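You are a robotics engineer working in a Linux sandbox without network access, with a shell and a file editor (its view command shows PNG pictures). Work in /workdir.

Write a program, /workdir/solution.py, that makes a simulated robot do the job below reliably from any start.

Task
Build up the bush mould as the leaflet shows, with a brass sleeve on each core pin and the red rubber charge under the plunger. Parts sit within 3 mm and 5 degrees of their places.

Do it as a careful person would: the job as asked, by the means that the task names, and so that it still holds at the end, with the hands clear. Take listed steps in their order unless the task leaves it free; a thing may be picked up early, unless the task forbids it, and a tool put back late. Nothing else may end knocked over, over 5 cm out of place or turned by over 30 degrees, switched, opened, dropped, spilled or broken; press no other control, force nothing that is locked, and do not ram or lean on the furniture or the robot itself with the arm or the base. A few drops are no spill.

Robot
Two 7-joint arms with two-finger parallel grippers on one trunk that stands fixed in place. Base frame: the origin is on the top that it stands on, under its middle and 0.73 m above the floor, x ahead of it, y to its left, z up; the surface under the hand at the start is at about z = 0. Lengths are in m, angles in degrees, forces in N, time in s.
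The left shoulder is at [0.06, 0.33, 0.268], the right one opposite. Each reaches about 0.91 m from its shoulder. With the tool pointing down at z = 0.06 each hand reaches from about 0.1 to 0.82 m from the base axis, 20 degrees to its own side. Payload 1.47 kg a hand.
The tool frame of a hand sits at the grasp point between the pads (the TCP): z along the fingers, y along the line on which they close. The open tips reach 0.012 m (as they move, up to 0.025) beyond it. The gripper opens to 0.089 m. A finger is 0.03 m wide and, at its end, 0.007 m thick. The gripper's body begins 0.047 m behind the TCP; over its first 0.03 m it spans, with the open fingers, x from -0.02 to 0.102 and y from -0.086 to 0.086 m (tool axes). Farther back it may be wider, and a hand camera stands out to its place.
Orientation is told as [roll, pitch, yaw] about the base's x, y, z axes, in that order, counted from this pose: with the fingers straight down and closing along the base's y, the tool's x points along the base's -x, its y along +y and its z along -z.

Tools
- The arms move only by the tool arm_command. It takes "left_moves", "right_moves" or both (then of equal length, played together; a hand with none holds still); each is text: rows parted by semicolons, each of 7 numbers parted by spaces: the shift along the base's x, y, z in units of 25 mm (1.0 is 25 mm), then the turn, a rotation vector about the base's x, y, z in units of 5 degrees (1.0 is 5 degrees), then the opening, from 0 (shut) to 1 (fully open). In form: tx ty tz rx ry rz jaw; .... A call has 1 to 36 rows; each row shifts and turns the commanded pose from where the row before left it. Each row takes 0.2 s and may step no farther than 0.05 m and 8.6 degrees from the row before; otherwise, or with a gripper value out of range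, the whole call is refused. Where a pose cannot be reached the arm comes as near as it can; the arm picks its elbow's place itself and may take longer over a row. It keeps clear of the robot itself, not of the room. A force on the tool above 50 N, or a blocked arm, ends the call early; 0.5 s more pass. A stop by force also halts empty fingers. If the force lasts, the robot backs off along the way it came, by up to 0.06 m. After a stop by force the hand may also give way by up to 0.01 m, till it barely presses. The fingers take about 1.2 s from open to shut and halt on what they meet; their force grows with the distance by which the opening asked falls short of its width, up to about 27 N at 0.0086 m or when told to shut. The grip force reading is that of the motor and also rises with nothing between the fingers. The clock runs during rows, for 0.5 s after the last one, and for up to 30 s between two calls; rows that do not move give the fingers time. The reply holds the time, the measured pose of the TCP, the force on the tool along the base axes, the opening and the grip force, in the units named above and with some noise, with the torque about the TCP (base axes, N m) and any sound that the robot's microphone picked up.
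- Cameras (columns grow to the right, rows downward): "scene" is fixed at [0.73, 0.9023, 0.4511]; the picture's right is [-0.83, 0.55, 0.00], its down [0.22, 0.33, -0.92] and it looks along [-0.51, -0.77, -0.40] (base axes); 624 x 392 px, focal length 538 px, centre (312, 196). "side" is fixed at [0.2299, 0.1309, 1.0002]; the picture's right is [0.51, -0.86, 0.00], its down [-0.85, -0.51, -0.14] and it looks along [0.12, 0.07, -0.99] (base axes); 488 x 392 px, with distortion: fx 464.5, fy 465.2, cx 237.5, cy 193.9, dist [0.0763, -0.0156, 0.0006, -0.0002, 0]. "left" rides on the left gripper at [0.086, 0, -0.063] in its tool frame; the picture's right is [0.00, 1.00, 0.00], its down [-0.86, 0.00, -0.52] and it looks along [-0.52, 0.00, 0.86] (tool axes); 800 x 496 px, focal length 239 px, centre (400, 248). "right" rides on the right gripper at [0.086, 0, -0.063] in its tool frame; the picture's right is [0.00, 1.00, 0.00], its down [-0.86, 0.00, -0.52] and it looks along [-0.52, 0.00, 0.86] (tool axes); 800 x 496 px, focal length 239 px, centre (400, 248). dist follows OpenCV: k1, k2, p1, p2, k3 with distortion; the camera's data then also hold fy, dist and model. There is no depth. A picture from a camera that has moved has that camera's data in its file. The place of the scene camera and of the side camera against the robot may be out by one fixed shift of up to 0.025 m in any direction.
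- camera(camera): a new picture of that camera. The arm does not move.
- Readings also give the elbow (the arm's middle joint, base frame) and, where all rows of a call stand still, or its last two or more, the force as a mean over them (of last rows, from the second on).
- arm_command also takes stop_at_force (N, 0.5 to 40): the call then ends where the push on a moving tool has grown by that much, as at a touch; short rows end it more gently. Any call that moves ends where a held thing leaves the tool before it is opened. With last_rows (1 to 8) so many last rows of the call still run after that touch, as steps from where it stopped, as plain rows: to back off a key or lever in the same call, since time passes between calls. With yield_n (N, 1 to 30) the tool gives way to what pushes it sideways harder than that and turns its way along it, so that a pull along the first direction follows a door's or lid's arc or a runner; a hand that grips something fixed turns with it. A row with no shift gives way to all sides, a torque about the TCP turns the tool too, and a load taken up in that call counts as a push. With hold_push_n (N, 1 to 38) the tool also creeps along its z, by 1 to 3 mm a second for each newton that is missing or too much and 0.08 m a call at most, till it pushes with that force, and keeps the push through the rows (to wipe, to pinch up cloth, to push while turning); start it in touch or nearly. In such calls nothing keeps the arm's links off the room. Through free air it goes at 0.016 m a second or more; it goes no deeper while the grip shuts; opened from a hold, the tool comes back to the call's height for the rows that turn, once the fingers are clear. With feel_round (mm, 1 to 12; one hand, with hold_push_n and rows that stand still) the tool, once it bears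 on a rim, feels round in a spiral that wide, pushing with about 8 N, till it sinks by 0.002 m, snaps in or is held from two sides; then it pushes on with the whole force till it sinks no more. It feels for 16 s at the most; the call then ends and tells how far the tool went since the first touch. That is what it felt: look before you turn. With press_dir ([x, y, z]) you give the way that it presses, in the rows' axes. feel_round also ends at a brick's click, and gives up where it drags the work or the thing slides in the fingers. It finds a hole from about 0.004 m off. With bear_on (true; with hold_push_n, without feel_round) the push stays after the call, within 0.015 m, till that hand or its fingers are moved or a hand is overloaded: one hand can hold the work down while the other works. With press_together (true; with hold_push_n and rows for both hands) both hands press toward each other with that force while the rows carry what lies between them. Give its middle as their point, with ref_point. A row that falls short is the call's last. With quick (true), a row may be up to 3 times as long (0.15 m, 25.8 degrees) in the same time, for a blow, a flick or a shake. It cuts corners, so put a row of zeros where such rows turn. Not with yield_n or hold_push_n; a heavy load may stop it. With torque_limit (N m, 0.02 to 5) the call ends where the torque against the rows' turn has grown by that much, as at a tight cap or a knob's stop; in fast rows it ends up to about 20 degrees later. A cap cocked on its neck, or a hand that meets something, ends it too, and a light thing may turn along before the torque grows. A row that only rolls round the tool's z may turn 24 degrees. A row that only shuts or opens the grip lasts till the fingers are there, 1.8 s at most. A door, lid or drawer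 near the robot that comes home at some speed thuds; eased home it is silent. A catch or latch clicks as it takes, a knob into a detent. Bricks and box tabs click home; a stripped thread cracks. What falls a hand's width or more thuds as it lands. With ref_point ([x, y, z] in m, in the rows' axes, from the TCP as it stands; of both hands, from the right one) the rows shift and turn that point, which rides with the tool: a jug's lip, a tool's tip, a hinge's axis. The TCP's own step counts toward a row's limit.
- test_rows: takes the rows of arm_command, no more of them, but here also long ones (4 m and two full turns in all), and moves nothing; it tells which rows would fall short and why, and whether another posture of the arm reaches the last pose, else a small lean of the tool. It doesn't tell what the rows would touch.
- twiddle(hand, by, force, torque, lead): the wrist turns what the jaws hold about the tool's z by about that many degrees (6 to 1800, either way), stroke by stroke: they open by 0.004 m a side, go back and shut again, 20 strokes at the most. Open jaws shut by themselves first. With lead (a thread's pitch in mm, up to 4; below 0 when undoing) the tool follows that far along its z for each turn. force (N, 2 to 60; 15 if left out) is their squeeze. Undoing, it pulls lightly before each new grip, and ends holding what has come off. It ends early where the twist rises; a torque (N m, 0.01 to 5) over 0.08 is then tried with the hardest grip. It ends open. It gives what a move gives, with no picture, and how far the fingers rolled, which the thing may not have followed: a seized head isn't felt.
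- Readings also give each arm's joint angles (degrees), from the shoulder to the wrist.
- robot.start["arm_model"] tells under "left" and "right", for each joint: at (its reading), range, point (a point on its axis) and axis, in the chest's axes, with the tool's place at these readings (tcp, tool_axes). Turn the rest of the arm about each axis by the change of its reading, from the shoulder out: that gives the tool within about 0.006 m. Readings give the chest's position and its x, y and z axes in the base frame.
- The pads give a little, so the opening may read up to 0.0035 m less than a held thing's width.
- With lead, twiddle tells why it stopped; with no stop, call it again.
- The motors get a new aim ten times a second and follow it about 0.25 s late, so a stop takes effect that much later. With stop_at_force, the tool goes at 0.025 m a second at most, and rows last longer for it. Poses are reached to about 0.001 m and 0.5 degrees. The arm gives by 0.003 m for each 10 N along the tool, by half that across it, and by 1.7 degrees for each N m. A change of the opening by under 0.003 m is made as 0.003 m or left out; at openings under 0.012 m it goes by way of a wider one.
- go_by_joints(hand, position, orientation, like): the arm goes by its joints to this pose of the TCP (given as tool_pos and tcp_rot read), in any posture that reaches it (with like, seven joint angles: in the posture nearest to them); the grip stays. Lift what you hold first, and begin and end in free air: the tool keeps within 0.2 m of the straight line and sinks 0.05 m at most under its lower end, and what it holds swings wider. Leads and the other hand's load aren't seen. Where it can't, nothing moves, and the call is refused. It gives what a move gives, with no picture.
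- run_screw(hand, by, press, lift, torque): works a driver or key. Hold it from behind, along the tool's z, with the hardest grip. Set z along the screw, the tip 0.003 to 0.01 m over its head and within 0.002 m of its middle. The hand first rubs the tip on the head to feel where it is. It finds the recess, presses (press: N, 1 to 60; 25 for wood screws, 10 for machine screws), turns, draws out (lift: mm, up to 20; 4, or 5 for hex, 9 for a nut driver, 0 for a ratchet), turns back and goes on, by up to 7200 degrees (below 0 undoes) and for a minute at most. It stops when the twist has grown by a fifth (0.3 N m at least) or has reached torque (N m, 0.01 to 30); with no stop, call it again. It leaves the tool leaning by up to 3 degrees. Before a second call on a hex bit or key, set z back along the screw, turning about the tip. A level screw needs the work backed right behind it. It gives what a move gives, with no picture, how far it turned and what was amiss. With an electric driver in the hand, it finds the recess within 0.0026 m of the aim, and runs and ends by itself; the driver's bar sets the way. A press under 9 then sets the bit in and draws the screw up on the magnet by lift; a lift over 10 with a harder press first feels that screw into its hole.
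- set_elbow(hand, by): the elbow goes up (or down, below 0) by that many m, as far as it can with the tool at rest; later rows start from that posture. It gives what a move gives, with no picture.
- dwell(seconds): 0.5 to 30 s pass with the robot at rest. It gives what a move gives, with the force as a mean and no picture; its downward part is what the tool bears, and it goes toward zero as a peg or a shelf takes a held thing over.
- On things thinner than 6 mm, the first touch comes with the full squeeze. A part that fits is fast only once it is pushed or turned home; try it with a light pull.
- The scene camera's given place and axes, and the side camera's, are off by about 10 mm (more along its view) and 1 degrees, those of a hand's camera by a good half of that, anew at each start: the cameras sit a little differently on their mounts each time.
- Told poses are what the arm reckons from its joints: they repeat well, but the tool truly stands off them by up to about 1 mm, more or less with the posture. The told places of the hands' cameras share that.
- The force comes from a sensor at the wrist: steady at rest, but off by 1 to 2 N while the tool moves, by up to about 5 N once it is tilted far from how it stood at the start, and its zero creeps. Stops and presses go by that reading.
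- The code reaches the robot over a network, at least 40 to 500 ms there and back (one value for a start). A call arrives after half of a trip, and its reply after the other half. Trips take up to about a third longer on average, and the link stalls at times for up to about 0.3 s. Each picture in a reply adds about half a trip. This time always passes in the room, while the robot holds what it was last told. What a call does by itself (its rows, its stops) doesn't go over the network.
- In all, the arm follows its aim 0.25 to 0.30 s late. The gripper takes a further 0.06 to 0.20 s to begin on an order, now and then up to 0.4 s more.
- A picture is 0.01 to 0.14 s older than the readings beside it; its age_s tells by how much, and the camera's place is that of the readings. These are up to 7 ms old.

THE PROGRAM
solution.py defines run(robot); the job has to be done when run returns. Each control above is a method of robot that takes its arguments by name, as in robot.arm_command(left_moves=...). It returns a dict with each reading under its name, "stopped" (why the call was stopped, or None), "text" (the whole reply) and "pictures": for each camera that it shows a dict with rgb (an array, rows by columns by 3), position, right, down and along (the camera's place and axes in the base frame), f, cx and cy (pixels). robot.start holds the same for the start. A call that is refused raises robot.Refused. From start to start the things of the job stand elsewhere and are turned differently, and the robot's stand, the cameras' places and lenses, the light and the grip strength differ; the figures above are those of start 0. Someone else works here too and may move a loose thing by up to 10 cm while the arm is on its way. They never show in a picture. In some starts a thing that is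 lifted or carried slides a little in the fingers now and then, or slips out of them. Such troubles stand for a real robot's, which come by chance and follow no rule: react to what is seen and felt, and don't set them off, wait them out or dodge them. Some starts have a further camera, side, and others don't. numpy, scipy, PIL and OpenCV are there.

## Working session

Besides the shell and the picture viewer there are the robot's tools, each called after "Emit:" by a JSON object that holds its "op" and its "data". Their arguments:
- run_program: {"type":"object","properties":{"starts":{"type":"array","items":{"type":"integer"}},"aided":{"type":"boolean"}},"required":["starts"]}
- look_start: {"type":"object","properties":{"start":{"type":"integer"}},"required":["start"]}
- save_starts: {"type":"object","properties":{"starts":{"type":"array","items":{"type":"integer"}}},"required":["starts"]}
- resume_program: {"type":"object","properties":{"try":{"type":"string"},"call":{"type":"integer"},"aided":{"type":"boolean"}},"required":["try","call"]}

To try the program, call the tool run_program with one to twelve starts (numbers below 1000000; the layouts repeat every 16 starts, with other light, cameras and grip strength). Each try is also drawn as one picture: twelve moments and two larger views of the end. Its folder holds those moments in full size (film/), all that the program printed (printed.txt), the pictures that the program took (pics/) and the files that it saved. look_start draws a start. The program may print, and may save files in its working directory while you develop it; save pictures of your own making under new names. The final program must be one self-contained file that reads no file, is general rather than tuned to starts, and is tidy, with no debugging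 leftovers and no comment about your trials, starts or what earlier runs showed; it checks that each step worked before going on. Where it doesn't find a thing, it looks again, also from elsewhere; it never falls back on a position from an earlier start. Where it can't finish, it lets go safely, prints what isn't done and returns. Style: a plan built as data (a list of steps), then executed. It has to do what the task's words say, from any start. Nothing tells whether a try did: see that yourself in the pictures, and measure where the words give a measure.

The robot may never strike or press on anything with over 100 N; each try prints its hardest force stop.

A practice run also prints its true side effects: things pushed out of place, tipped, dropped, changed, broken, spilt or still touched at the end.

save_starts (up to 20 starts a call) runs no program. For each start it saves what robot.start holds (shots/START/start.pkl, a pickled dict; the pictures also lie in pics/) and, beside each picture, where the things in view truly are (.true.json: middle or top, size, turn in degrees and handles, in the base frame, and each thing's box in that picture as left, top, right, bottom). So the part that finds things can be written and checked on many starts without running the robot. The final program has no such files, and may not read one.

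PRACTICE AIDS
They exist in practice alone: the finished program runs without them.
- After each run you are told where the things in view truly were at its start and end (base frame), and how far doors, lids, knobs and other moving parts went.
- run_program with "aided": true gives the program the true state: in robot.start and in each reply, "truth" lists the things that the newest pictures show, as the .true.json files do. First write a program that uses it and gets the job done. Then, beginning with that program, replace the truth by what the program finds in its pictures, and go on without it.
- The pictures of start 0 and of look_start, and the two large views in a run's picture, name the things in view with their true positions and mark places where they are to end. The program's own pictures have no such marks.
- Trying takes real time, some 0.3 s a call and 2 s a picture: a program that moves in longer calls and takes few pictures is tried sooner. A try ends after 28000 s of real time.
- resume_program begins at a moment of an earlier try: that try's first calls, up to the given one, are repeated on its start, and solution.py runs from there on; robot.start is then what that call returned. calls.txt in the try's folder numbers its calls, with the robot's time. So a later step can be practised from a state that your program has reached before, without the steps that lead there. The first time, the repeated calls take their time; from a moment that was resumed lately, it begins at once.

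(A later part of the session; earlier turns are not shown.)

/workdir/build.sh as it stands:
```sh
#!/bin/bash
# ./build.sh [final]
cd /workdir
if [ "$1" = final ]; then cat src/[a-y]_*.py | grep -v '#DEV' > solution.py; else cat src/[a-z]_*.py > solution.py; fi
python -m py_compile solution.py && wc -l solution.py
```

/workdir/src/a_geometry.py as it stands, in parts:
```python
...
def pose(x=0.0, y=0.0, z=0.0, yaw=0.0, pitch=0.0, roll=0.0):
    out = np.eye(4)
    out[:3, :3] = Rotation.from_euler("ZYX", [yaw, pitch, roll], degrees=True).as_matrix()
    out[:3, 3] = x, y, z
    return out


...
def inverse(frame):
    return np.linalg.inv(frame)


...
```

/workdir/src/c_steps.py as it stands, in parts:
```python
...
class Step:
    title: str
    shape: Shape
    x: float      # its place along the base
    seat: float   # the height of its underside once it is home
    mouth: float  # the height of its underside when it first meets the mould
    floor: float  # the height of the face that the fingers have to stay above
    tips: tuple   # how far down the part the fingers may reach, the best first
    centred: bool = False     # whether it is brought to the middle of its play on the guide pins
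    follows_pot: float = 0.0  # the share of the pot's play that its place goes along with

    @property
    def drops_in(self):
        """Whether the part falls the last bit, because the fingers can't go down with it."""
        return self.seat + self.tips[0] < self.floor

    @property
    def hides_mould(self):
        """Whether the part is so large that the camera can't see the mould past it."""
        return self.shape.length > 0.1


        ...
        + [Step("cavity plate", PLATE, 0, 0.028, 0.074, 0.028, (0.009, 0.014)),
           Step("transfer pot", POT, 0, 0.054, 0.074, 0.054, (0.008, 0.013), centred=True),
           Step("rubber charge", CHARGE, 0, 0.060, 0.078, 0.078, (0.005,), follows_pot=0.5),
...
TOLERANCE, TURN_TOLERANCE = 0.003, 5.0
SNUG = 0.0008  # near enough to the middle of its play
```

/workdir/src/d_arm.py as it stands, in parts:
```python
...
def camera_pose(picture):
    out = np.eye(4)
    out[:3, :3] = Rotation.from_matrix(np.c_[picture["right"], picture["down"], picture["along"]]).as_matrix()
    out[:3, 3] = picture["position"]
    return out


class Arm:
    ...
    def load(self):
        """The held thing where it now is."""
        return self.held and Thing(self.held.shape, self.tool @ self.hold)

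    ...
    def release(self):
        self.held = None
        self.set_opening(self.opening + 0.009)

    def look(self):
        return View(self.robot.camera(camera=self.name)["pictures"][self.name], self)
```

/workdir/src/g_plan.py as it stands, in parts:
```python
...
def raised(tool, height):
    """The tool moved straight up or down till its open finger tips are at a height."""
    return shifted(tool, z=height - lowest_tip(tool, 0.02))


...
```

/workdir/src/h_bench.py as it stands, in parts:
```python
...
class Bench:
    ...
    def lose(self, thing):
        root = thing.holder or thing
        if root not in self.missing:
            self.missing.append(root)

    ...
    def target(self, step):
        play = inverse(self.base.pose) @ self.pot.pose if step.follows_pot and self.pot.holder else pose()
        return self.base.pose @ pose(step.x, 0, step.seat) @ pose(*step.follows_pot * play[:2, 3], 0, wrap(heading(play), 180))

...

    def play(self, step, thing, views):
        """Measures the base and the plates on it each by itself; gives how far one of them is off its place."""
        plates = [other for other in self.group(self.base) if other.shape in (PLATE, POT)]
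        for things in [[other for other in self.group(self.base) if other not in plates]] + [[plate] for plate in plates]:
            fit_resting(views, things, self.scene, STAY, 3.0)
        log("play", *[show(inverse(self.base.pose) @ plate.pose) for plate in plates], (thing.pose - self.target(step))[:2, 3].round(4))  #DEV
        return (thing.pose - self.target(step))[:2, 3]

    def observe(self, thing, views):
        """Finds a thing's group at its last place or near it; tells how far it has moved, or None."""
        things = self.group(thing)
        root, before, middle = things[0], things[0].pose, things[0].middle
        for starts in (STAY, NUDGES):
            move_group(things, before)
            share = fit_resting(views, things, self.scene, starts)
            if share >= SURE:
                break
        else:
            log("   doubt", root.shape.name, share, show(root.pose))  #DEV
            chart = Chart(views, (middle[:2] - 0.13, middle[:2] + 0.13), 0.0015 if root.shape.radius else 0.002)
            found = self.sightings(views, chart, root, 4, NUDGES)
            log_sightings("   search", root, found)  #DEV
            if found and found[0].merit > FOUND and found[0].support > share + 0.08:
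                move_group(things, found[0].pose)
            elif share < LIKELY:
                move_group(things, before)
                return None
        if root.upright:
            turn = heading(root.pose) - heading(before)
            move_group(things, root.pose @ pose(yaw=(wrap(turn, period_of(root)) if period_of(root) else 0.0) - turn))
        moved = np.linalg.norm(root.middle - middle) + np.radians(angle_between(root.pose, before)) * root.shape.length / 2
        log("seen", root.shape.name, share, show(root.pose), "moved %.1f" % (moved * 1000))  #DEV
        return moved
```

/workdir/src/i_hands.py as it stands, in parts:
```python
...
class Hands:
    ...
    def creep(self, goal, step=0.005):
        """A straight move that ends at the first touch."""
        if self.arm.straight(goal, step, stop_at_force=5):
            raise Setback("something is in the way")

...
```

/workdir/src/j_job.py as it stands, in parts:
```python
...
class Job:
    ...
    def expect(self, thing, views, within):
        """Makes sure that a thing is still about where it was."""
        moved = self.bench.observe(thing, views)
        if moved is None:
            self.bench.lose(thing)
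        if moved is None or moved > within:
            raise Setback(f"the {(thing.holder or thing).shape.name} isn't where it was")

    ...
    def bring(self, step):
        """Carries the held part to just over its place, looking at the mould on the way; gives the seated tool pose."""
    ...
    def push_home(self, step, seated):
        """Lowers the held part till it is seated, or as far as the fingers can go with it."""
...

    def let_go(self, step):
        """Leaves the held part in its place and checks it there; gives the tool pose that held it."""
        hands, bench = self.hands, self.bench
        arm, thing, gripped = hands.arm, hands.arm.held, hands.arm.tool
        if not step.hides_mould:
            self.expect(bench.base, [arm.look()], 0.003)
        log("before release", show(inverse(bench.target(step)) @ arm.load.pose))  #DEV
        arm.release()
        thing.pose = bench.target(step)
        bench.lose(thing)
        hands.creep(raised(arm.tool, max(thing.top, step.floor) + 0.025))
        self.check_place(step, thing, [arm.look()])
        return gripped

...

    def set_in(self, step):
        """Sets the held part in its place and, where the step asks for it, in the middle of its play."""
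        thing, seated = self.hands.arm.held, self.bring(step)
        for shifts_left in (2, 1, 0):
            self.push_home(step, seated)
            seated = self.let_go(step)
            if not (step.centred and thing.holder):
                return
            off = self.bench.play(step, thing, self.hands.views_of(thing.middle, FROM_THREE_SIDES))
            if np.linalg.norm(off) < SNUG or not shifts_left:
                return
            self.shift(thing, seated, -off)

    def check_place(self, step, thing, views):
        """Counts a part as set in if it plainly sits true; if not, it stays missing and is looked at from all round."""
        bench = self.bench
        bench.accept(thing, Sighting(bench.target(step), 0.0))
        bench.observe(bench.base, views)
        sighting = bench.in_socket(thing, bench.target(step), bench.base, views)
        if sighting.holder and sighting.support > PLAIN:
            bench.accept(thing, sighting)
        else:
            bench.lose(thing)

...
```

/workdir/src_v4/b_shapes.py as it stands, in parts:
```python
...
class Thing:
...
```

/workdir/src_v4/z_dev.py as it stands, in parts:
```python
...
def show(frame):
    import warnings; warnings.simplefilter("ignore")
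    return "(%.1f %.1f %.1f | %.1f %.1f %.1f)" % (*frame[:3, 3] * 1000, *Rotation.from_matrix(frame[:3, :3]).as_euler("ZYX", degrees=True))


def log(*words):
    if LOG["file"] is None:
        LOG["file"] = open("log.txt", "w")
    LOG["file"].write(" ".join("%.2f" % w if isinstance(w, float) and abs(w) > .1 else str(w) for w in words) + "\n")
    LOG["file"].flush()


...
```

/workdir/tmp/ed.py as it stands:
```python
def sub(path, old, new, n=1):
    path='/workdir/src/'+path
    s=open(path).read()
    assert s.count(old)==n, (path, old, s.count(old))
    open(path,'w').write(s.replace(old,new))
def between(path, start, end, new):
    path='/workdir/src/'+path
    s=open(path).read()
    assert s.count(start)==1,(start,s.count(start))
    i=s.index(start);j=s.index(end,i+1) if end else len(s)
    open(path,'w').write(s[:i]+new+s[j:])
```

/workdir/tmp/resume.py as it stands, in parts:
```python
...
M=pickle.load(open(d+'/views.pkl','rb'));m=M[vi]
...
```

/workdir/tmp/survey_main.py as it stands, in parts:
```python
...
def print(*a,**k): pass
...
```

```bash
cd /workdir && cat > tmp/t51.py <<'EOF'
import sys,pickle,re,numpy as np
from scipy.spatial.transform import Rotation
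def campose(p):
    o=np.eye(4);o[:3,:3]=Rotation.from_matrix(np.c_[p["right"],p["down"],p["along"]]).as_matrix();o[:3,3]=p["position"];return o
for run in sys.argv[1:]:
    V=pickle.load(open(f'runs/{run}/views.pkl','rb'))
    last={}
    D={'l':[], 'r':[]}
    for line in open(f'runs/{run}/log.txt'):
        m=re.match(r'\s+[\d.]+ ([lr]) \(([-\d. ]+)\|([-\d. ]+)\)',line)
        if m: last[m[1]]=(np.array(m[2].split(),float),np.array(m[3].split(),float))
        m=re.match(r'\s+view (\d+)',line)
        if m:
            v=V[int(m[1])]
            a=v['arm'][0]
            R=Rotation.from_euler('ZYX',last[a][1],degrees=True).as_matrix()@np.diag([-1,1,-1.])
            c=campose(v['pic'])
            D[a].append((R,c[:3,3]*1000-last[a][0],Rotation.from_matrix(R.T@c[:3,:3]),int(m[1])))
    for a in D:
        if len(D[a])>10:
            A=np.vstack([np.c_[R,np.eye(3)] for R,*_ in D[a]]);b=np.concatenate([d[1] for d in D[a]])
            x=np.linalg.lstsq(A,b,rcond=None)[0];res=(b-A@x).reshape(-1,3)
            rot=Rotation.concatenate([d[2] for d in D[a]]);rr=(rot.mean().inv()*rot).as_rotvec(degrees=True)
            n=np.linalg.norm(res,axis=1)
            print(run,a,'lens',x[:3].round(2),'bias',x[3:].round(2),'res',res.std(0).round(2),'max',n.max().round(2),D[a][n.argmax()][3],'rot',rr.std(0).round(3),np.abs(rr).max().round(2))
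EOF
python tmp/t51.py $(ls runs | grep 014_)
```

```text
014_start32 l lens [ 8.613e+01 -1.000e-02 -6.326e+01] bias [-0.56 -0.22 -0.05] res [0.15 0.16 0.16] max 0.53 2 rot [0.057 0.043 0.035] 0.13
014_start33 l lens [ 8.618e+01 -5.000e-02 -6.319e+01] bias [-0.22 -0.42 -0.02] res [0.18 0.15 0.22] max 1.01 53 rot [0.044 0.051 0.037] 0.12
014_start35 l lens [ 8.622e+01 -5.000e-02 -6.296e+01] bias [ 0.06 -0.65  0.22] res [0.17 0.19 0.19] max 0.77 113 rot [0.04  0.039 0.034] 0.17
014_start37 l lens [ 86.17   0.   -63.62] bias [-0.49  0.24 -0.43] res [0.15 0.14 0.16] max 0.54 27 rot [0.058 0.034 0.033] 0.16
014_start37 r lens [ 8.614e+01  2.000e-02 -6.323e+01] bias [0.03 0.75 0.74] res [0.16 0.17 0.2 ] max 0.54 102 rot [0.049 0.057 0.038] 0.11
014_start39 l lens [ 8.617e+01 -4.000e-02 -6.286e+01] bias [-0.49 -0.34  0.3 ] res [0.16 0.17 0.17] max 0.56 33 rot [0.047 0.039 0.031] 0.13
014_start39 r lens [ 8.611e+01  8.000e-02 -6.271e+01] bias [-0.68  0.35  1.22] res [0.12 0.18 0.14] max 0.51 100 rot [0.037 0.06  0.035] 0.1
014_start40 l lens [ 8.619e+01  1.000e-02 -6.312e+01] bias [-0.29  0.57  0.07] res [0.18 0.14 0.16] max 0.59 10 rot [0.045 0.033 0.032] 0.1
014_start41 l lens [ 8.618e+01  4.000e-02 -6.323e+01] bias [-0.47  0.18  0.  ] res [0.19 0.18 0.2 ] max 1.72 98 rot [0.034 0.051 0.045] 0.3
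014_start42 l lens [ 8.618e+01 -5.000e-02 -6.345e+01] bias [-0.63 -0.16 -0.24] res [0.18 0.18 0.19] max 0.55 74 rot [0.063 0.038 0.035] 0.13
014_start43 l lens [ 8.620e+01 -2.000e-02 -6.306e+01] bias [-0.62  0.38  0.15] res [0.16 0.18 0.15] max 0.61 93 rot [0.07  0.052 0.034] 0.22
014_start44 l lens [ 8.618e+01 -4.000e-02 -6.306e+01] bias [0.24 0.37 0.12] res [0.19 0.17 0.19] max 0.65 62 rot [0.048 0.043 0.034] 0.15
014_start46 l lens [ 8.622e+01 -2.000e-02 -6.299e+01] bias [ 0.46 -0.32  0.21] res [0.17 0.16 0.17] max 0.56 43 rot [0.073 0.063 0.053] 0.19
014_start47 l lens [ 8.619e+01  1.000e-02 -6.334e+01] bias [-0.63  0.07 -0.17] res [0.16 0.18 0.19] max 0.87 112 rot [0.052 0.059 0.041] 0.19
014_start47 r lens [ 86.19   0.13 -63.27] bias [-0.28  0.91  0.85] res [0.17 0.14 0.16] max 0.41 106 rot [0.046 0.039 0.036] 0.12
```

```bash
cd /workdir && grep -n -B5 -A4 "view 98$" runs/014_start41/log.txt | cut -c1-210; echo; grep -n -B4 -A4 "view 53$" runs/014_start33/log.txt | cut -c1-210; echo;  grep -n -B4 -A4 "view 112$" runs/014_start47/log.txt | cut -c1-210
```

```text
491-    504.2 l (198.2 310.7 132.9 | -125.2 -28.0 0.4) F[1.2, -0.2, -1.5] T[-0.06, 0.21, -0.09] w21.1 g27 j[-15, 171, 39] 
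492-    view 97
493-hold  px 0.6 (0.8, '(-0.1 -0.0 -0.1 | -0.0 -0.2 0.0)') (0.92, '(-1.0 -0.3 1.3 | -0.2 -0.8 -0.1)')
494-   true-est [1.7, 0.8, 0.1] tilt true 0 est 0.5
495-    507.9 l (499.8 264.0 136.3 | -140.4 -28.1 -0.1) F[1.4, 0.5, -0.9] T[-0.11, 0.24, -0.06] w21.1 g28 j[-10, 109, 29] 
496:    view 98
497-hold  px 0.5 (0.8, '(-0.1 -0.0 -0.1 | -0.1 -0.1 -0.0)') (0.89, '(-1.0 -0.3 1.1 | -0.2 -0.6 -0.1)')
498-   true-est [1.9, -0.1, -0.3] tilt true 0 est 0.1
499-seen base 0.79 (493.8 259.7 -0.0 | 38.7 0.0 0.0) moved 0.5
500-    510.0 l (500.0 264.5 125.3 | -141.4 -27.7 0.0) F[1.4, 0.3, -1.0] T[-0.09, 0.23, -0.06] w21.1 g28 j[-10, 110, 28] 

262-seen base 0.70 (348.4 194.2 0.0 | 39.0 0.0 0.0) moved 0.4
263-before release (0.3 0.4 0.4 | -179.8 -0.1 -0.2)
264-    350.7 l (352.2 197.6 65.4 | -140.7 -13.9 -0.2) F[0.0, -0.1, -0.2] T[0.01, 0.01, 0.01] w24.9 g0 j[-2, 152, 44] 
265-    353.8 l (352.8 197.6 105.3 | -140.7 -13.9 -0.2) F[-0.1, 0.0, -0.3] T[0.0, -0.01, 0.01] w24.9 g0 j[-1, 150, 47] 
266:    view 53
267-seen base 0.75 (348.6 194.4 0.0 | 39.1 0.0 0.0) moved 0.4
268-in socket brass sleeve (0.0 0.0 0.0 | 0.0 0.0 0.0) 0.72
269-    356.8 l (352.8 197.7 127.3 | -140.7 -13.8 -0.2) F[-0.3, 0.1, -0.2] T[-0.01, -0.02, 0.02] w24.9 g0 j[-1, 149, 48] 
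270-==== done: sleeve 2

576-    view 111
577-hold  px 0.7 (0.53, '(0.2 -0.1 0.1 | 0.2 -0.1 -0.0)') (0.59, '(0.4 -0.2 0.4 | 0.3 0.2 -0.1)')
578-   true-est [2.4, 0.7, 0.7] tilt true 0 est 0.3
579-    654.8 l (506.5 236.3 142.9 | -158.3 7.4 0.0) F[-0.3, 0.4, -3.1] T[-0.04, -0.08, -0.02] w42.1 g28 j[0, 134, 40] 
580:    view 112
581-hold  px 0.9 (0.49, '(0.2 -0.2 0.1 | -0.0 -0.1 0.0)') (0.62, '(0.5 -0.2 0.3 | 0.0 0.4 -0.1)')
582-   true-est [2.5, 1.3, 0.3] tilt true 1 est 0.3
583-seen base 0.70 (540.3 151.4 -0.0 | 21.3 0.0 0.0) moved 1.8
584-    657.9 l (538.8 151.8 142.3 | -158.9 6.9 -0.1) F[-0.3, -0.1, -2.9] T[0.02, -0.05, -0.01] w42.1 g28 j[4, 120, 49] 
```

```bash
cd /workdir && cp -r src src_v5 && cat tmp/dev.py && cat tmp/resume.py && cat tmp/stack.py && cat tmp/brief.sh && cat tmp/inject.py && grep -n "mount\|\.told\|\.lens" src/*.py | cut -c1-170
```

```text
import sys,pickle,glob,time,types
sys.path.insert(0,'/workdir/tmp')
from plot import things as truth_things
from sv import survey
def log_reply(*a): pass
def log_view(v,p): v.rgb=p['rgb']
def log(*a): pass
def log_sightings(*a): pass
def show(f): return ""
for f in sorted(glob.glob('/workdir/src/[a-h]_*.py')): exec(compile(open(f).read(),f,'exec'))
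np.set_printoptions(precision=3,suppress=True,linewidth=170)
NAMES={'mould base':BASE,'cavity plate':PLATE,'transfer pot':POT,'rubber charge':CHARGE,'mould plunger':PLUNGER,'mould leaflet':LEAFLET,'pin block':BLOCK,'brass sleeve':SLEEVE,'core pin':CORE_PIN,'guide pin':GUIDE_PIN}
def true_scene(l):
    out=[]
    for t in truth_things(l):
        if t['name'] in NAMES:
            s=NAMES[t['name']];yaw=t['yaw']
            out.append(Thing(s,pose(*t['centre'][:2],t['foot_top_z'][0],yaw)))
    return out
def survey_views(l):
    arm=types.SimpleNamespace(mount=np.eye(4),held=None,hold=None);V=[]
    for s in survey(l):
        arm.lens=inverse(s['tool'])@camera_pose(s['pic']);arm.opening=s['opening'];V.append(View(s['pic'],arm));V[-1].rgb=s['pic']['rgb']
    return arm,V
def draw(v,things,scene=(),k=2):
    im=cv2.resize(v.rgb,None,fx=k,fy=k,interpolation=cv2.INTER_CUBIC)
    for t in things:
        P,q,n,dk=v.visible_edges(t,scene)
        for p,d in zip(q,dk): cv2.circle(im,tuple(((p+.5)*k*16-8).astype(int)),12,(255,0,255) if d else (0,255,0),-1,cv2.LINE_AA,4)
    return im
def mstr(m): return f"{m[:3,3]*1000} {Rotation.from_matrix(m[:3,:3]).as_rotvec(degrees=True)}"
SH={s.name:s for s in NAMES.values()}
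class Replay:
    def __init__(s,run):
        s.dir=glob.glob(f'/workdir/runs/*{run}')[-1];s.meta=pickle.load(open(s.dir+'/views.pkl','rb'))
        s.files=sorted((f for f in glob.glob(s.dir+'/pics/*.png') if not f.split('/')[-1].startswith('000_')),key=lambda f:int(f.split('/')[-1].split('_')[0]))
    def get(s,i):
        m=s.meta[i];arm=types.SimpleNamespace(mount=m['mount'],lens=m['lens'],opening=m['opening'],name=m['arm'],held=None,hold=None)
        v=View(dict(m['pic'],rgb=cv2.imread(s.files[i])[...,::-1].copy()),arm);sc=[];held=None
        for n,p,h,hd in m['scene']:
            sc.append(Thing(SH[n],p,h))
            if hd: held=sc[-1];held.pose=v.tool@m['hold']
        for t in sc: t.holder=next((o for o in sc if o.shape.name==t.holder),None)
        if held: arm.held=held;arm.hold=m['hold'];v.load=Thing(held.shape,held.pose)
        return v,sc,held
def crop(im,k=2,box=(230,60,570,400)): return im[box[1]*k:box[3]*k,box[0]*k:box[2]*k]
def tile(ims,n,path='/workdir/tmp/a.png'):
    ims=list(ims)
    while len(ims)%n: ims.append(0*ims[0])
    cv2.imwrite(path,np.vstack([np.hstack(ims[i:i+n]) for i in range(0,len(ims),n)])[...,::-1])
def show(f): return "(%.1f %.1f %.1f | %.1f %.1f %.1f)" % (*f[:3,3]*1000,*Rotation.from_matrix(f[:3,:3]).as_euler("ZYX",degrees=True))
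# usage: resume.py RUN "log text" [steps]   -> appends a state-restoring run() to the dev build; prints the call number
import sys,pickle,re,base64,glob,subprocess,numpy as np
run,text=sys.argv[1:3];count=int(sys.argv[3]) if len(sys.argv)>3 else 99
d=glob.glob(f'/workdir/runs/*{run}')[-1];L=open(d+'/log.txt').read().splitlines()
k=next(i for i,l in enumerate(L) if text in l)
t=[float(m.group(1)) for l in L[:k] if (m:=re.match(r' +([\d.]+) [lr] ',l))][-1]
last={m.group(1):1 for l in L[:k] if (m:=re.match(r' +[\d.]+ ([lr]) ',l))};who=[m.group(1) for l in L[:k] if (m:=re.match(r' +[\d.]+ ([lr]) ',l))][-1]
vi=next(int(l.split()[1]) for l in L[k:] if l.startswith('    view')) if any(l.startswith('    view') for l in L[k:]) else -1
M=pickle.load(open(d+'/views.pkl','rb'));m=M[vi]
call=[int(l.split()[0]) for l in open(d+'/calls.txt') if l[0].isdigit() and float(l.split()[1])<=t+0.06 and 'camera' not in l][-1]
st=pickle.load(open('/workdir/shots/0/start.pkl','rb'))
for p in st['pictures'].values(): p.pop('rgb')
st={k:v for k,v in st.items() if k not in('text','truth')}
state=dict(start=st,scene=m['scene'],who=who,arms={x['arm']:(x['mount'],x['lens']) for x in M[:vi%len(M)+1]})
subprocess.run('/workdir/build.sh')
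open('/workdir/solution.py','a').write(f'''

def real_run(robot):
    import base64, types
    S = pickle.loads(base64.b64decode({base64.b64encode(pickle.dumps(state))!r}))
    fake = types.SimpleNamespace(**{{n: getattr(robot, n) for n in ("arm_command", "camera", "go_by_joints", "set_elbow", "dwell", "Refused")}}, start=S["start"])
    job = Job(fake); start_log(job); bench = job.bench
    free = list(bench.things)
    for name, frame, holder, held in S["scene"]:
        thing = next(t for t in free if t.shape.name == name); free.remove(thing)
        thing.pose, thing.holder = frame, {{"base": bench.base, "pin block": bench.block, None: None}}[holder]
    for thing in free: thing.holder = None
    bench.missing = free
    grid = np.mgrid[0.2:0.6:0.02, -0.05:0.45:0.02].reshape(2, -1).T
    bench.spots = np.c_[grid, np.full(len(grid), 0.2)]
    for arm in job.hands.arms:
        arm.read(robot.start); arm.jaw = arm.opening / FULL_OPENING
        if arm.name in S["arms"]:
            (arm.mount, arm.lens), arm.calibrated = S["arms"][arm.name], True
        if arm.name[0] == S["who"]: job.hands.arm = arm
    if "HOOK" in globals(): HOOK(job)
    for step in [step for step in PLAN if not bench.is_done(step)][:{count}]:
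        if not job.carry_out(step): print("FAILED", step.title); break
        log("==== done:", step.title)
    job.withdraw()
''')
print('try',d.split('/')[-1],'call',call,'time',t)
import pickle,sys,glob,numpy as np
for d in sys.argv[1:]:
    M=pickle.load(open(d+'/views.pkl','rb'))
    # truth of the upper parts in the base's frame, after each was placed
    out={}
    for m in M:
        T={}
        for t in m['truth']: T.setdefault(t['name'],t)
        if 'mould base' in T: b=T['mould base']
        placed=[n for n,p,h,hd in m['scene'] if h=='base']
        a=np.radians(b['yaw']);R=np.array([[np.cos(a),np.sin(a)],[-np.sin(a),np.cos(a)]])
        for n,k in (('cavity plate',)*2,('transfer pot',)*2,('rubber charge',)*2,('plunger','mould plunger')):
            if n in placed and k in T: out[n]=(R@(np.array(T[k]['centre'][:2])-b['centre'][:2])*1000).round(1).tolist()
    print(d[5:],out)
#!/bin/bash
# key lines of a run's log
grep -E "SETBACK|STOPPED|SOUND|SLID|INJECT|^seek|^close|put down|Traceback|Error|File|^grip.*(right)|doubt" $1/log.txt | cut -c1-${2:-170}


INJECT = {"rng": None, "count": {}}
plain_take = Job.take


def dropping_take(self, thing, grip):
    plain_take(self, thing, grip)
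    rng = INJECT["rng"] = INJECT["rng"] or np.random.default_rng(int(abs(self.bench.base.pose[0, 3]) * 1e5))
    name, arm = thing.shape.name, self.hands.arm
    if INJECT["count"].get(name, 0) < DROPS.get(name, 0) and arm.load.upright:
        INJECT["count"][name] = INJECT["count"].get(name, 0) + 1
        goal = shifted(arm.tool, *rng.normal(0, 0.004, 2), -0.02)
        goal[:3, :3] = (pose(pitch=rng.normal(0, 7), roll=rng.normal(0, 7)) @ goal)[:3, :3]
        arm.straight(goal)
        arm.set_opening(arm.opening + 0.009)
        arm.set_opening(0)
        log("INJECTED DROP", name)
        raise Setback("dropped for the test")


Job.take = dropping_take
src/d_arm.py:61:        self.lens = inverse(self.tool) @ camera_pose(robot.start["pictures"][name])
src/d_arm.py:62:        self.mount = np.eye(4)  # from where the camera is told to be to where it truly is
src/e_sight.py:20:        self.arm, self.opening, self.told = arm, arm.opening, camera_pose(picture)
src/e_sight.py:21:        self.tool = self.told @ inverse(arm.lens)
src/e_sight.py:30:        return self.told @ self.arm.mount
src/e_sight.py:115:    """Draws the outlines of things onto the edges in pictures; an arm's camera mount may be fitted as well."""
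src/e_sight.py:118:    mount_moved = np.zeros(6)
src/e_sight.py:138:        moved, step = np.concatenate([unknown.moved for unknown in unknowns] + [mount_moved]), np.zeros(count)
src/e_sight.py:146:            calibrate.mount, mount_moved = calibrate.mount @ twist(step[-6:]), mount_moved + step[-6:]
src/i_hands.py:138:        known, mount, results = bench.base.pose, arm.mount, []
src/i_hands.py:140:            arm.mount = mount @ pose(*shift)
src/i_hands.py:144:            results.append((np.median([support([view], things, bench.scene) for view in views]), arm.mount, bench.base.pose))
src/i_hands.py:145:            log("calibrate", arm.name, show(arm.mount), show(bench.base.pose), [round(support([view], things, bench.scene), 2) for view in views])  #DE
src/i_hands.py:148:        share, arm.mount, seen = max(results, key=lambda result: result[0])
src/i_hands.py:150:            arm.mount = mount
src/z_dev.py:51:    LOG["views"].append(dict(pic={k: v for k, v in picture.items() if k != "rgb"}, arm=view.arm.name, lens=view.arm.lens, mount=view.arm.mount, opening=vi
```

```bash
cd /workdir && python tmp/stack.py runs/014_* runs/016_*; grep -E "play|before release|in socket (tr|ru|pl|ca)" runs/016_start39/log.txt | cut -c1-200
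```

```text
014_start32 {}
014_start33 {'cavity plate': [-0.8, 0.6], 'transfer pot': [-0.1, 1.4], 'rubber charge': [-2.2, 0.5]}
014_start35 {'cavity plate': [0.6, 0.8], 'transfer pot': [0.5, 2.2], 'rubber charge': [0.5, 2.2]}
014_start37 {'cavity plate': [0.2, 1.0], 'transfer pot': [0.3, 2.0], 'rubber charge': [0.3, 2.0]}
014_start39 {'cavity plate': [0.2, 1.0], 'transfer pot': [0.3, 2.0], 'rubber charge': [0.5, 3.0]}
014_start40 {'cavity plate': [0.0, 0.0], 'transfer pot': [0.9, 0.4], 'rubber charge': [0.9, 0.4]}
014_start41 {'cavity plate': [-0.8, 0.6], 'transfer pot': [-0.8, 0.6], 'rubber charge': [-3.0, 1.1]}
014_start42 {'cavity plate': [0.0, 0.0], 'transfer pot': [-0.7, 0.7], 'rubber charge': [0.0, 0.0]}
014_start43 {'cavity plate': [-0.9, 0.5], 'transfer pot': [-0.9, 0.5], 'rubber charge': [0.0, 0.0]}
014_start44 {'cavity plate': [0.8, 0.6], 'transfer pot': [1.6, 1.2], 'rubber charge': [-0.6, 0.8]}
014_start46 {'cavity plate': [0.0, 0.0], 'transfer pot': [0.9, -0.5], 'rubber charge': [-2.7, -0.8]}
014_start47 {'cavity plate': [1.3, 0.6], 'transfer pot': [1.7, 1.5], 'rubber charge': [0.7, 1.9]}
016_start39 {'cavity plate': [0.2, 1.0], 'transfer pot': [-1.8, 1.3], 'rubber charge': [-1.7, 2.3]}
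in socket transfer pot (-0.3 -1.0 -0.3 | -0.1 0.2 0.2) 0.13
in socket transfer pot (-0.3 -3.1 -0.6 | 0.4 -0.0 0.4) 0.15
in socket transfer pot (0.5 1.8 -0.3 | 0.0 -0.5 -0.5) 0.35
in socket transfer pot (0.2 0.7 0.7 | -0.2 -0.2 0.1) 0.11
in socket transfer pot (-0.9 -3.1 -0.5 | 0.4 -0.1 0.3) 0.15
in socket transfer pot (-1.9 -2.6 -0.5 | 0.9 -0.3 0.3) 0.16
in socket transfer pot (0.1 1.8 -0.1 | 0.1 -0.3 -0.5) 0.36
in socket transfer pot (1.3 0.6 0.6 | 0.1 -0.0 -0.5) 0.17
in socket transfer pot (-0.0 -3.1 -0.6 | 0.4 -0.1 0.5) 0.17
in socket transfer pot (-1.5 -1.0 -0.1 | 2.3 -0.5 -0.0) 0.12
in socket transfer pot (0.3 1.9 -0.4 | 0.0 -0.5 -0.4) 0.34
in socket transfer pot (0.8 1.2 0.2 | -0.0 -0.0 -0.2) 0.14
before release (0.2 -0.3 -0.1 | 0.1 0.1 -0.1)
in socket transfer pot (-0.0 1.6 -0.1 | 0.1 -0.0 0.1) 0.88
play (0.7 1.6 54.0 | 0.1 0.0 0.0) (1.1 -0.0 28.0 | 0.3 0.0 0.0) [-0.0017  0.0004]
before release (-0.2 -1.5 -0.4 | 0.0 0.3 0.0)
in socket transfer pot (-1.8 -0.4 0.2 | 0.1 0.3 -0.1) 0.86
play (-1.3 -0.2 54.0 | 0.1 0.0 0.0) (-0.2 -3.5 28.0 | 3.4 0.0 0.0) [ 0.0004 -0.0013]
before release (-0.5 -1.8 -1.0 | -0.0 0.5 -0.1)
in socket transfer pot (-1.3 -0.7 0.2 | -0.1 0.2 0.0) 0.88
play (-1.3 -0.6 54.0 | -0.0 0.0 0.0) (-0.2 -3.4 28.0 | 3.6 0.0 0.0) [ 0.0008 -0.0012]
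before release (0.1 -0.1 14.3 | 0.2 0.1 -0.0)
in socket rubber charge (-1.4 0.4 -1.7 | -0.2 -0.3 0.1) 0.64
before release (0.5 -0.5 -0.2 | 0.2 0.2 -0.1)
in socket plunger (0.1 0.3 -0.8 | -0.0 -0.1 0.2) 0.88
```

```bash
cd /workdir && cat > tmp/e60.py <<'EOF'
import sys
sys.path.insert(0,'/workdir/tmp'); from ed import *
sub('src/d_arm.py','''        self.lens = inverse(self.tool) @ camera_pose(robot.start["pictures"][name])
        self.mount = np.eye(4)  # from where the camera is told to be to where it truly is
''','''        self.mount = inverse(self.tool) @ camera_pose(robot.start["pictures"][name])  # the camera in the tool frame
''')
sub('src/e_sight.py','''        self.arm, self.opening, self.told = arm, arm.opening, camera_pose(picture)
        self.tool = self.told @ inverse(arm.lens)
        self.load = arm.held and Thing(arm.held.shape, self.tool @ arm.hold)
''','''        self.arm, self.tool, self.opening, self.load = arm, arm.tool, arm.opening, arm.load
''')
sub('src/e_sight.py','return self.told @ self.arm.mount','return self.tool @ self.arm.mount')
sub('src/z_dev.py','lens=view.arm.lens, mount','tool=view.tool, mount')
sub('src/i_hands.py','show(arm.mount), show(bench','show(arm.mount @ pose(yaw=-90)), show(bench')
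# no centring
sub('src/c_steps.py','''    centred: bool = False     # whether it is brought to the middle of its play on the guide pins
''','')
sub('src/c_steps.py',', centred=True)',')')
sub('src/c_steps.py','''SNUG = 0.0008  # near enough to the middle of its play
''','')
between('src/h_bench.py','    def play(self','    def observe(','')
between('src/j_job.py','    def let_go(self','    def check_place(','''    def set_in(self, step):
        """Sets the held part in its place, lets it go and checks it there."""
        hands, bench = self.hands, self.bench
        arm, thing = hands.arm, hands.arm.held
        self.push_home(step, self.bring(step))
        if not step.hides_mould:
            self.expect(bench.base, [arm.look()], 0.003)
        log("before release", show(inverse(bench.target(step)) @ arm.load.pose))  #DEV
        arm.release()
        thing.pose = bench.target(step)
        bench.lose(thing)
        hands.creep(raised(arm.tool, max(thing.top, step.floor) + 0.025))
        self.check_place(step, thing, [arm.look()])

''')
sub('tmp/dev.py',"""m=s.meta[i];arm=types.SimpleNamespace(mount=m['mount'],lens=m['lens'],opening=m['opening'],name=m['arm'],held=None,hold=None)""",
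"""m=s.meta[i];arm=types.SimpleNamespace(mount=m['lens']@m['mount'] if 'lens' in m else m['mount'],tool=m['tool'] if 'tool' in m else camera_pose(m['pic'])@inverse(m['lens']),load=None,opening=m['opening'],name=m['arm'],held=None,hold=None)""")
sub('tmp/dev.py',"""arm.lens=inverse(s['tool'])@camera_pose(s['pic']);arm.opening""","""arm.mount=inverse(s['tool'])@camera_pose(s['pic']);arm.tool=s['tool'];arm.load=None;arm.opening""")
sub('tmp/resume.py',"arms={x['arm']:(x['mount'],x['lens']) for x in M[:vi%len(M)+1]}","arms={x['arm']:x['mount'] for x in M[:vi%len(M)]}")
sub('tmp/resume.py','(arm.mount, arm.lens), arm.calibrated','arm.mount, arm.calibrated')
EOF
cat tmp/ed.py; python tmp/e60.py && sed -n '/def set_in/,/# ---- the whole/p' src/j_job.py && sed -n '/def sightings/,/def observe/p' src/h_bench.py | tail -8; ./build.sh
```

```text
def sub(path, old, new, n=1):
    path='/workdir/src/'+path
    s=open(path).read()
    assert s.count(old)==n, (path, old, s.count(old))
    open(path,'w').write(s.replace(old,new))
def between(path, start, end, new):
    path='/workdir/src/'+path
    s=open(path).read()
    assert s.count(start)==1,(start,s.count(start))
    i=s.index(start);j=s.index(end,i+1) if end else len(s)
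    open(path,'w').write(s[:i]+new+s[j:])
1981 solution.pyTraceback (most recent call last):
  File "/workdir/tmp/e60.py", line 3, in <module>
    sub('src/d_arm.py','''        self.lens = inverse(self.tool) @ camera_pose(robot.start["pictures"][name])
    ~~~^^^^^^^^^^^^^^^^^^^^^^^^^^^^^^^^^^^^^^^^^^^^^^^^^^^^^^^^^^^^^^^^^^^^^^^^^^^^^^^^^^^^^^^^^^^^^^^^^^^^^^
            self.mount = np.eye(4)  # from where the camera is told to be to where it truly is
            ^^^^^^^^^^^^^^^^^^^^^^^^^^^^^^^^^^^^^^^^^^^^^^^^^^^^^^^^^^^^^^^^^^^^^^^^^^^^^^^^^^
    ''','''        self.mount = inverse(self.tool) @ camera_pose(robot.start["pictures"][name])  # the camera in the tool frame
    ^^^^^^^^^^^^^^^^^^^^^^^^^^^^^^^^^^^^^^^^^^^^^^^^^^^^^^^^^^^^^^^^^^^^^^^^^^^^^^^^^^^^^^^^^^^^^^^^^^^^^^^^^^^^^^^^^^^^^^^^^^^
    ''')
    ^^^^
  File "/workdir/tmp/ed.py", line 3, in sub
    s=open(path).read()
      ~~~~^^^^^^
FileNotFoundError: [Errno 2] No such file or directory: '/workdir/src/src/d_arm.py'
```

```bash
cd /workdir && sed -i "s#'src/#'#; s#'tmp/#'../tmp/#" tmp/e60.py && sed -i "s#sys.path.insert(0,'/workdir/tmp'); from#sys.path.insert(0,'/workdir/tmp'); from#" tmp/e60.py && python tmp/e60.py && sed -n '/def set_in/,/# ---- the whole/p' src/j_job.py && sed -n '/def sightings/,/def observe/p' src/h_bench.py | tail -8; ./build.sh
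```

```text
    def set_in(self, step):
        """Sets the held part in its place, lets it go and checks it there."""
        hands, bench = self.hands, self.bench
        arm, thing = hands.arm, hands.arm.held
        self.push_home(step, self.bring(step))
        if not step.hides_mould:
            self.expect(bench.base, [arm.look()], 0.003)
        log("before release", show(inverse(bench.target(step)) @ arm.load.pose))  #DEV
        arm.release()
        thing.pose = bench.target(step)
        bench.lose(thing)
        hands.creep(raised(arm.tool, max(thing.top, step.floor) + 0.025))
        self.check_place(step, thing, [arm.look()])

    def check_place(self, step, thing, views):
        """Counts a part as set in if it plainly sits true; if not, it stays missing and is looked at from all round."""
        bench = self.bench
        bench.accept(thing, Sighting(bench.target(step), 0.0))
        bench.observe(bench.base, views)
        sighting = bench.in_socket(thing, bench.target(step), bench.base, views)
        if sighting.holder and sighting.support > PLAIN:
            bench.accept(thing, sighting)
        else:
            bench.lose(thing)

    # ---- the whole job ----
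                    if (fallen and shape.radius and not root.upright and share < 0.75
                            and any(solid.contains(root.middle, shape.height / 2) for solid in solids)):
                        share = fit_leaning(views, root, others + things, solids)
                        found.append(Sighting(root.pose, share - 0.05, score))
        move_group(things, before)
        return sorted((sighting for sighting in found if sighting.support > 0), key=lambda sighting: -sighting.merit)

    def observe(self, thing, views):
1945 solution.py
```

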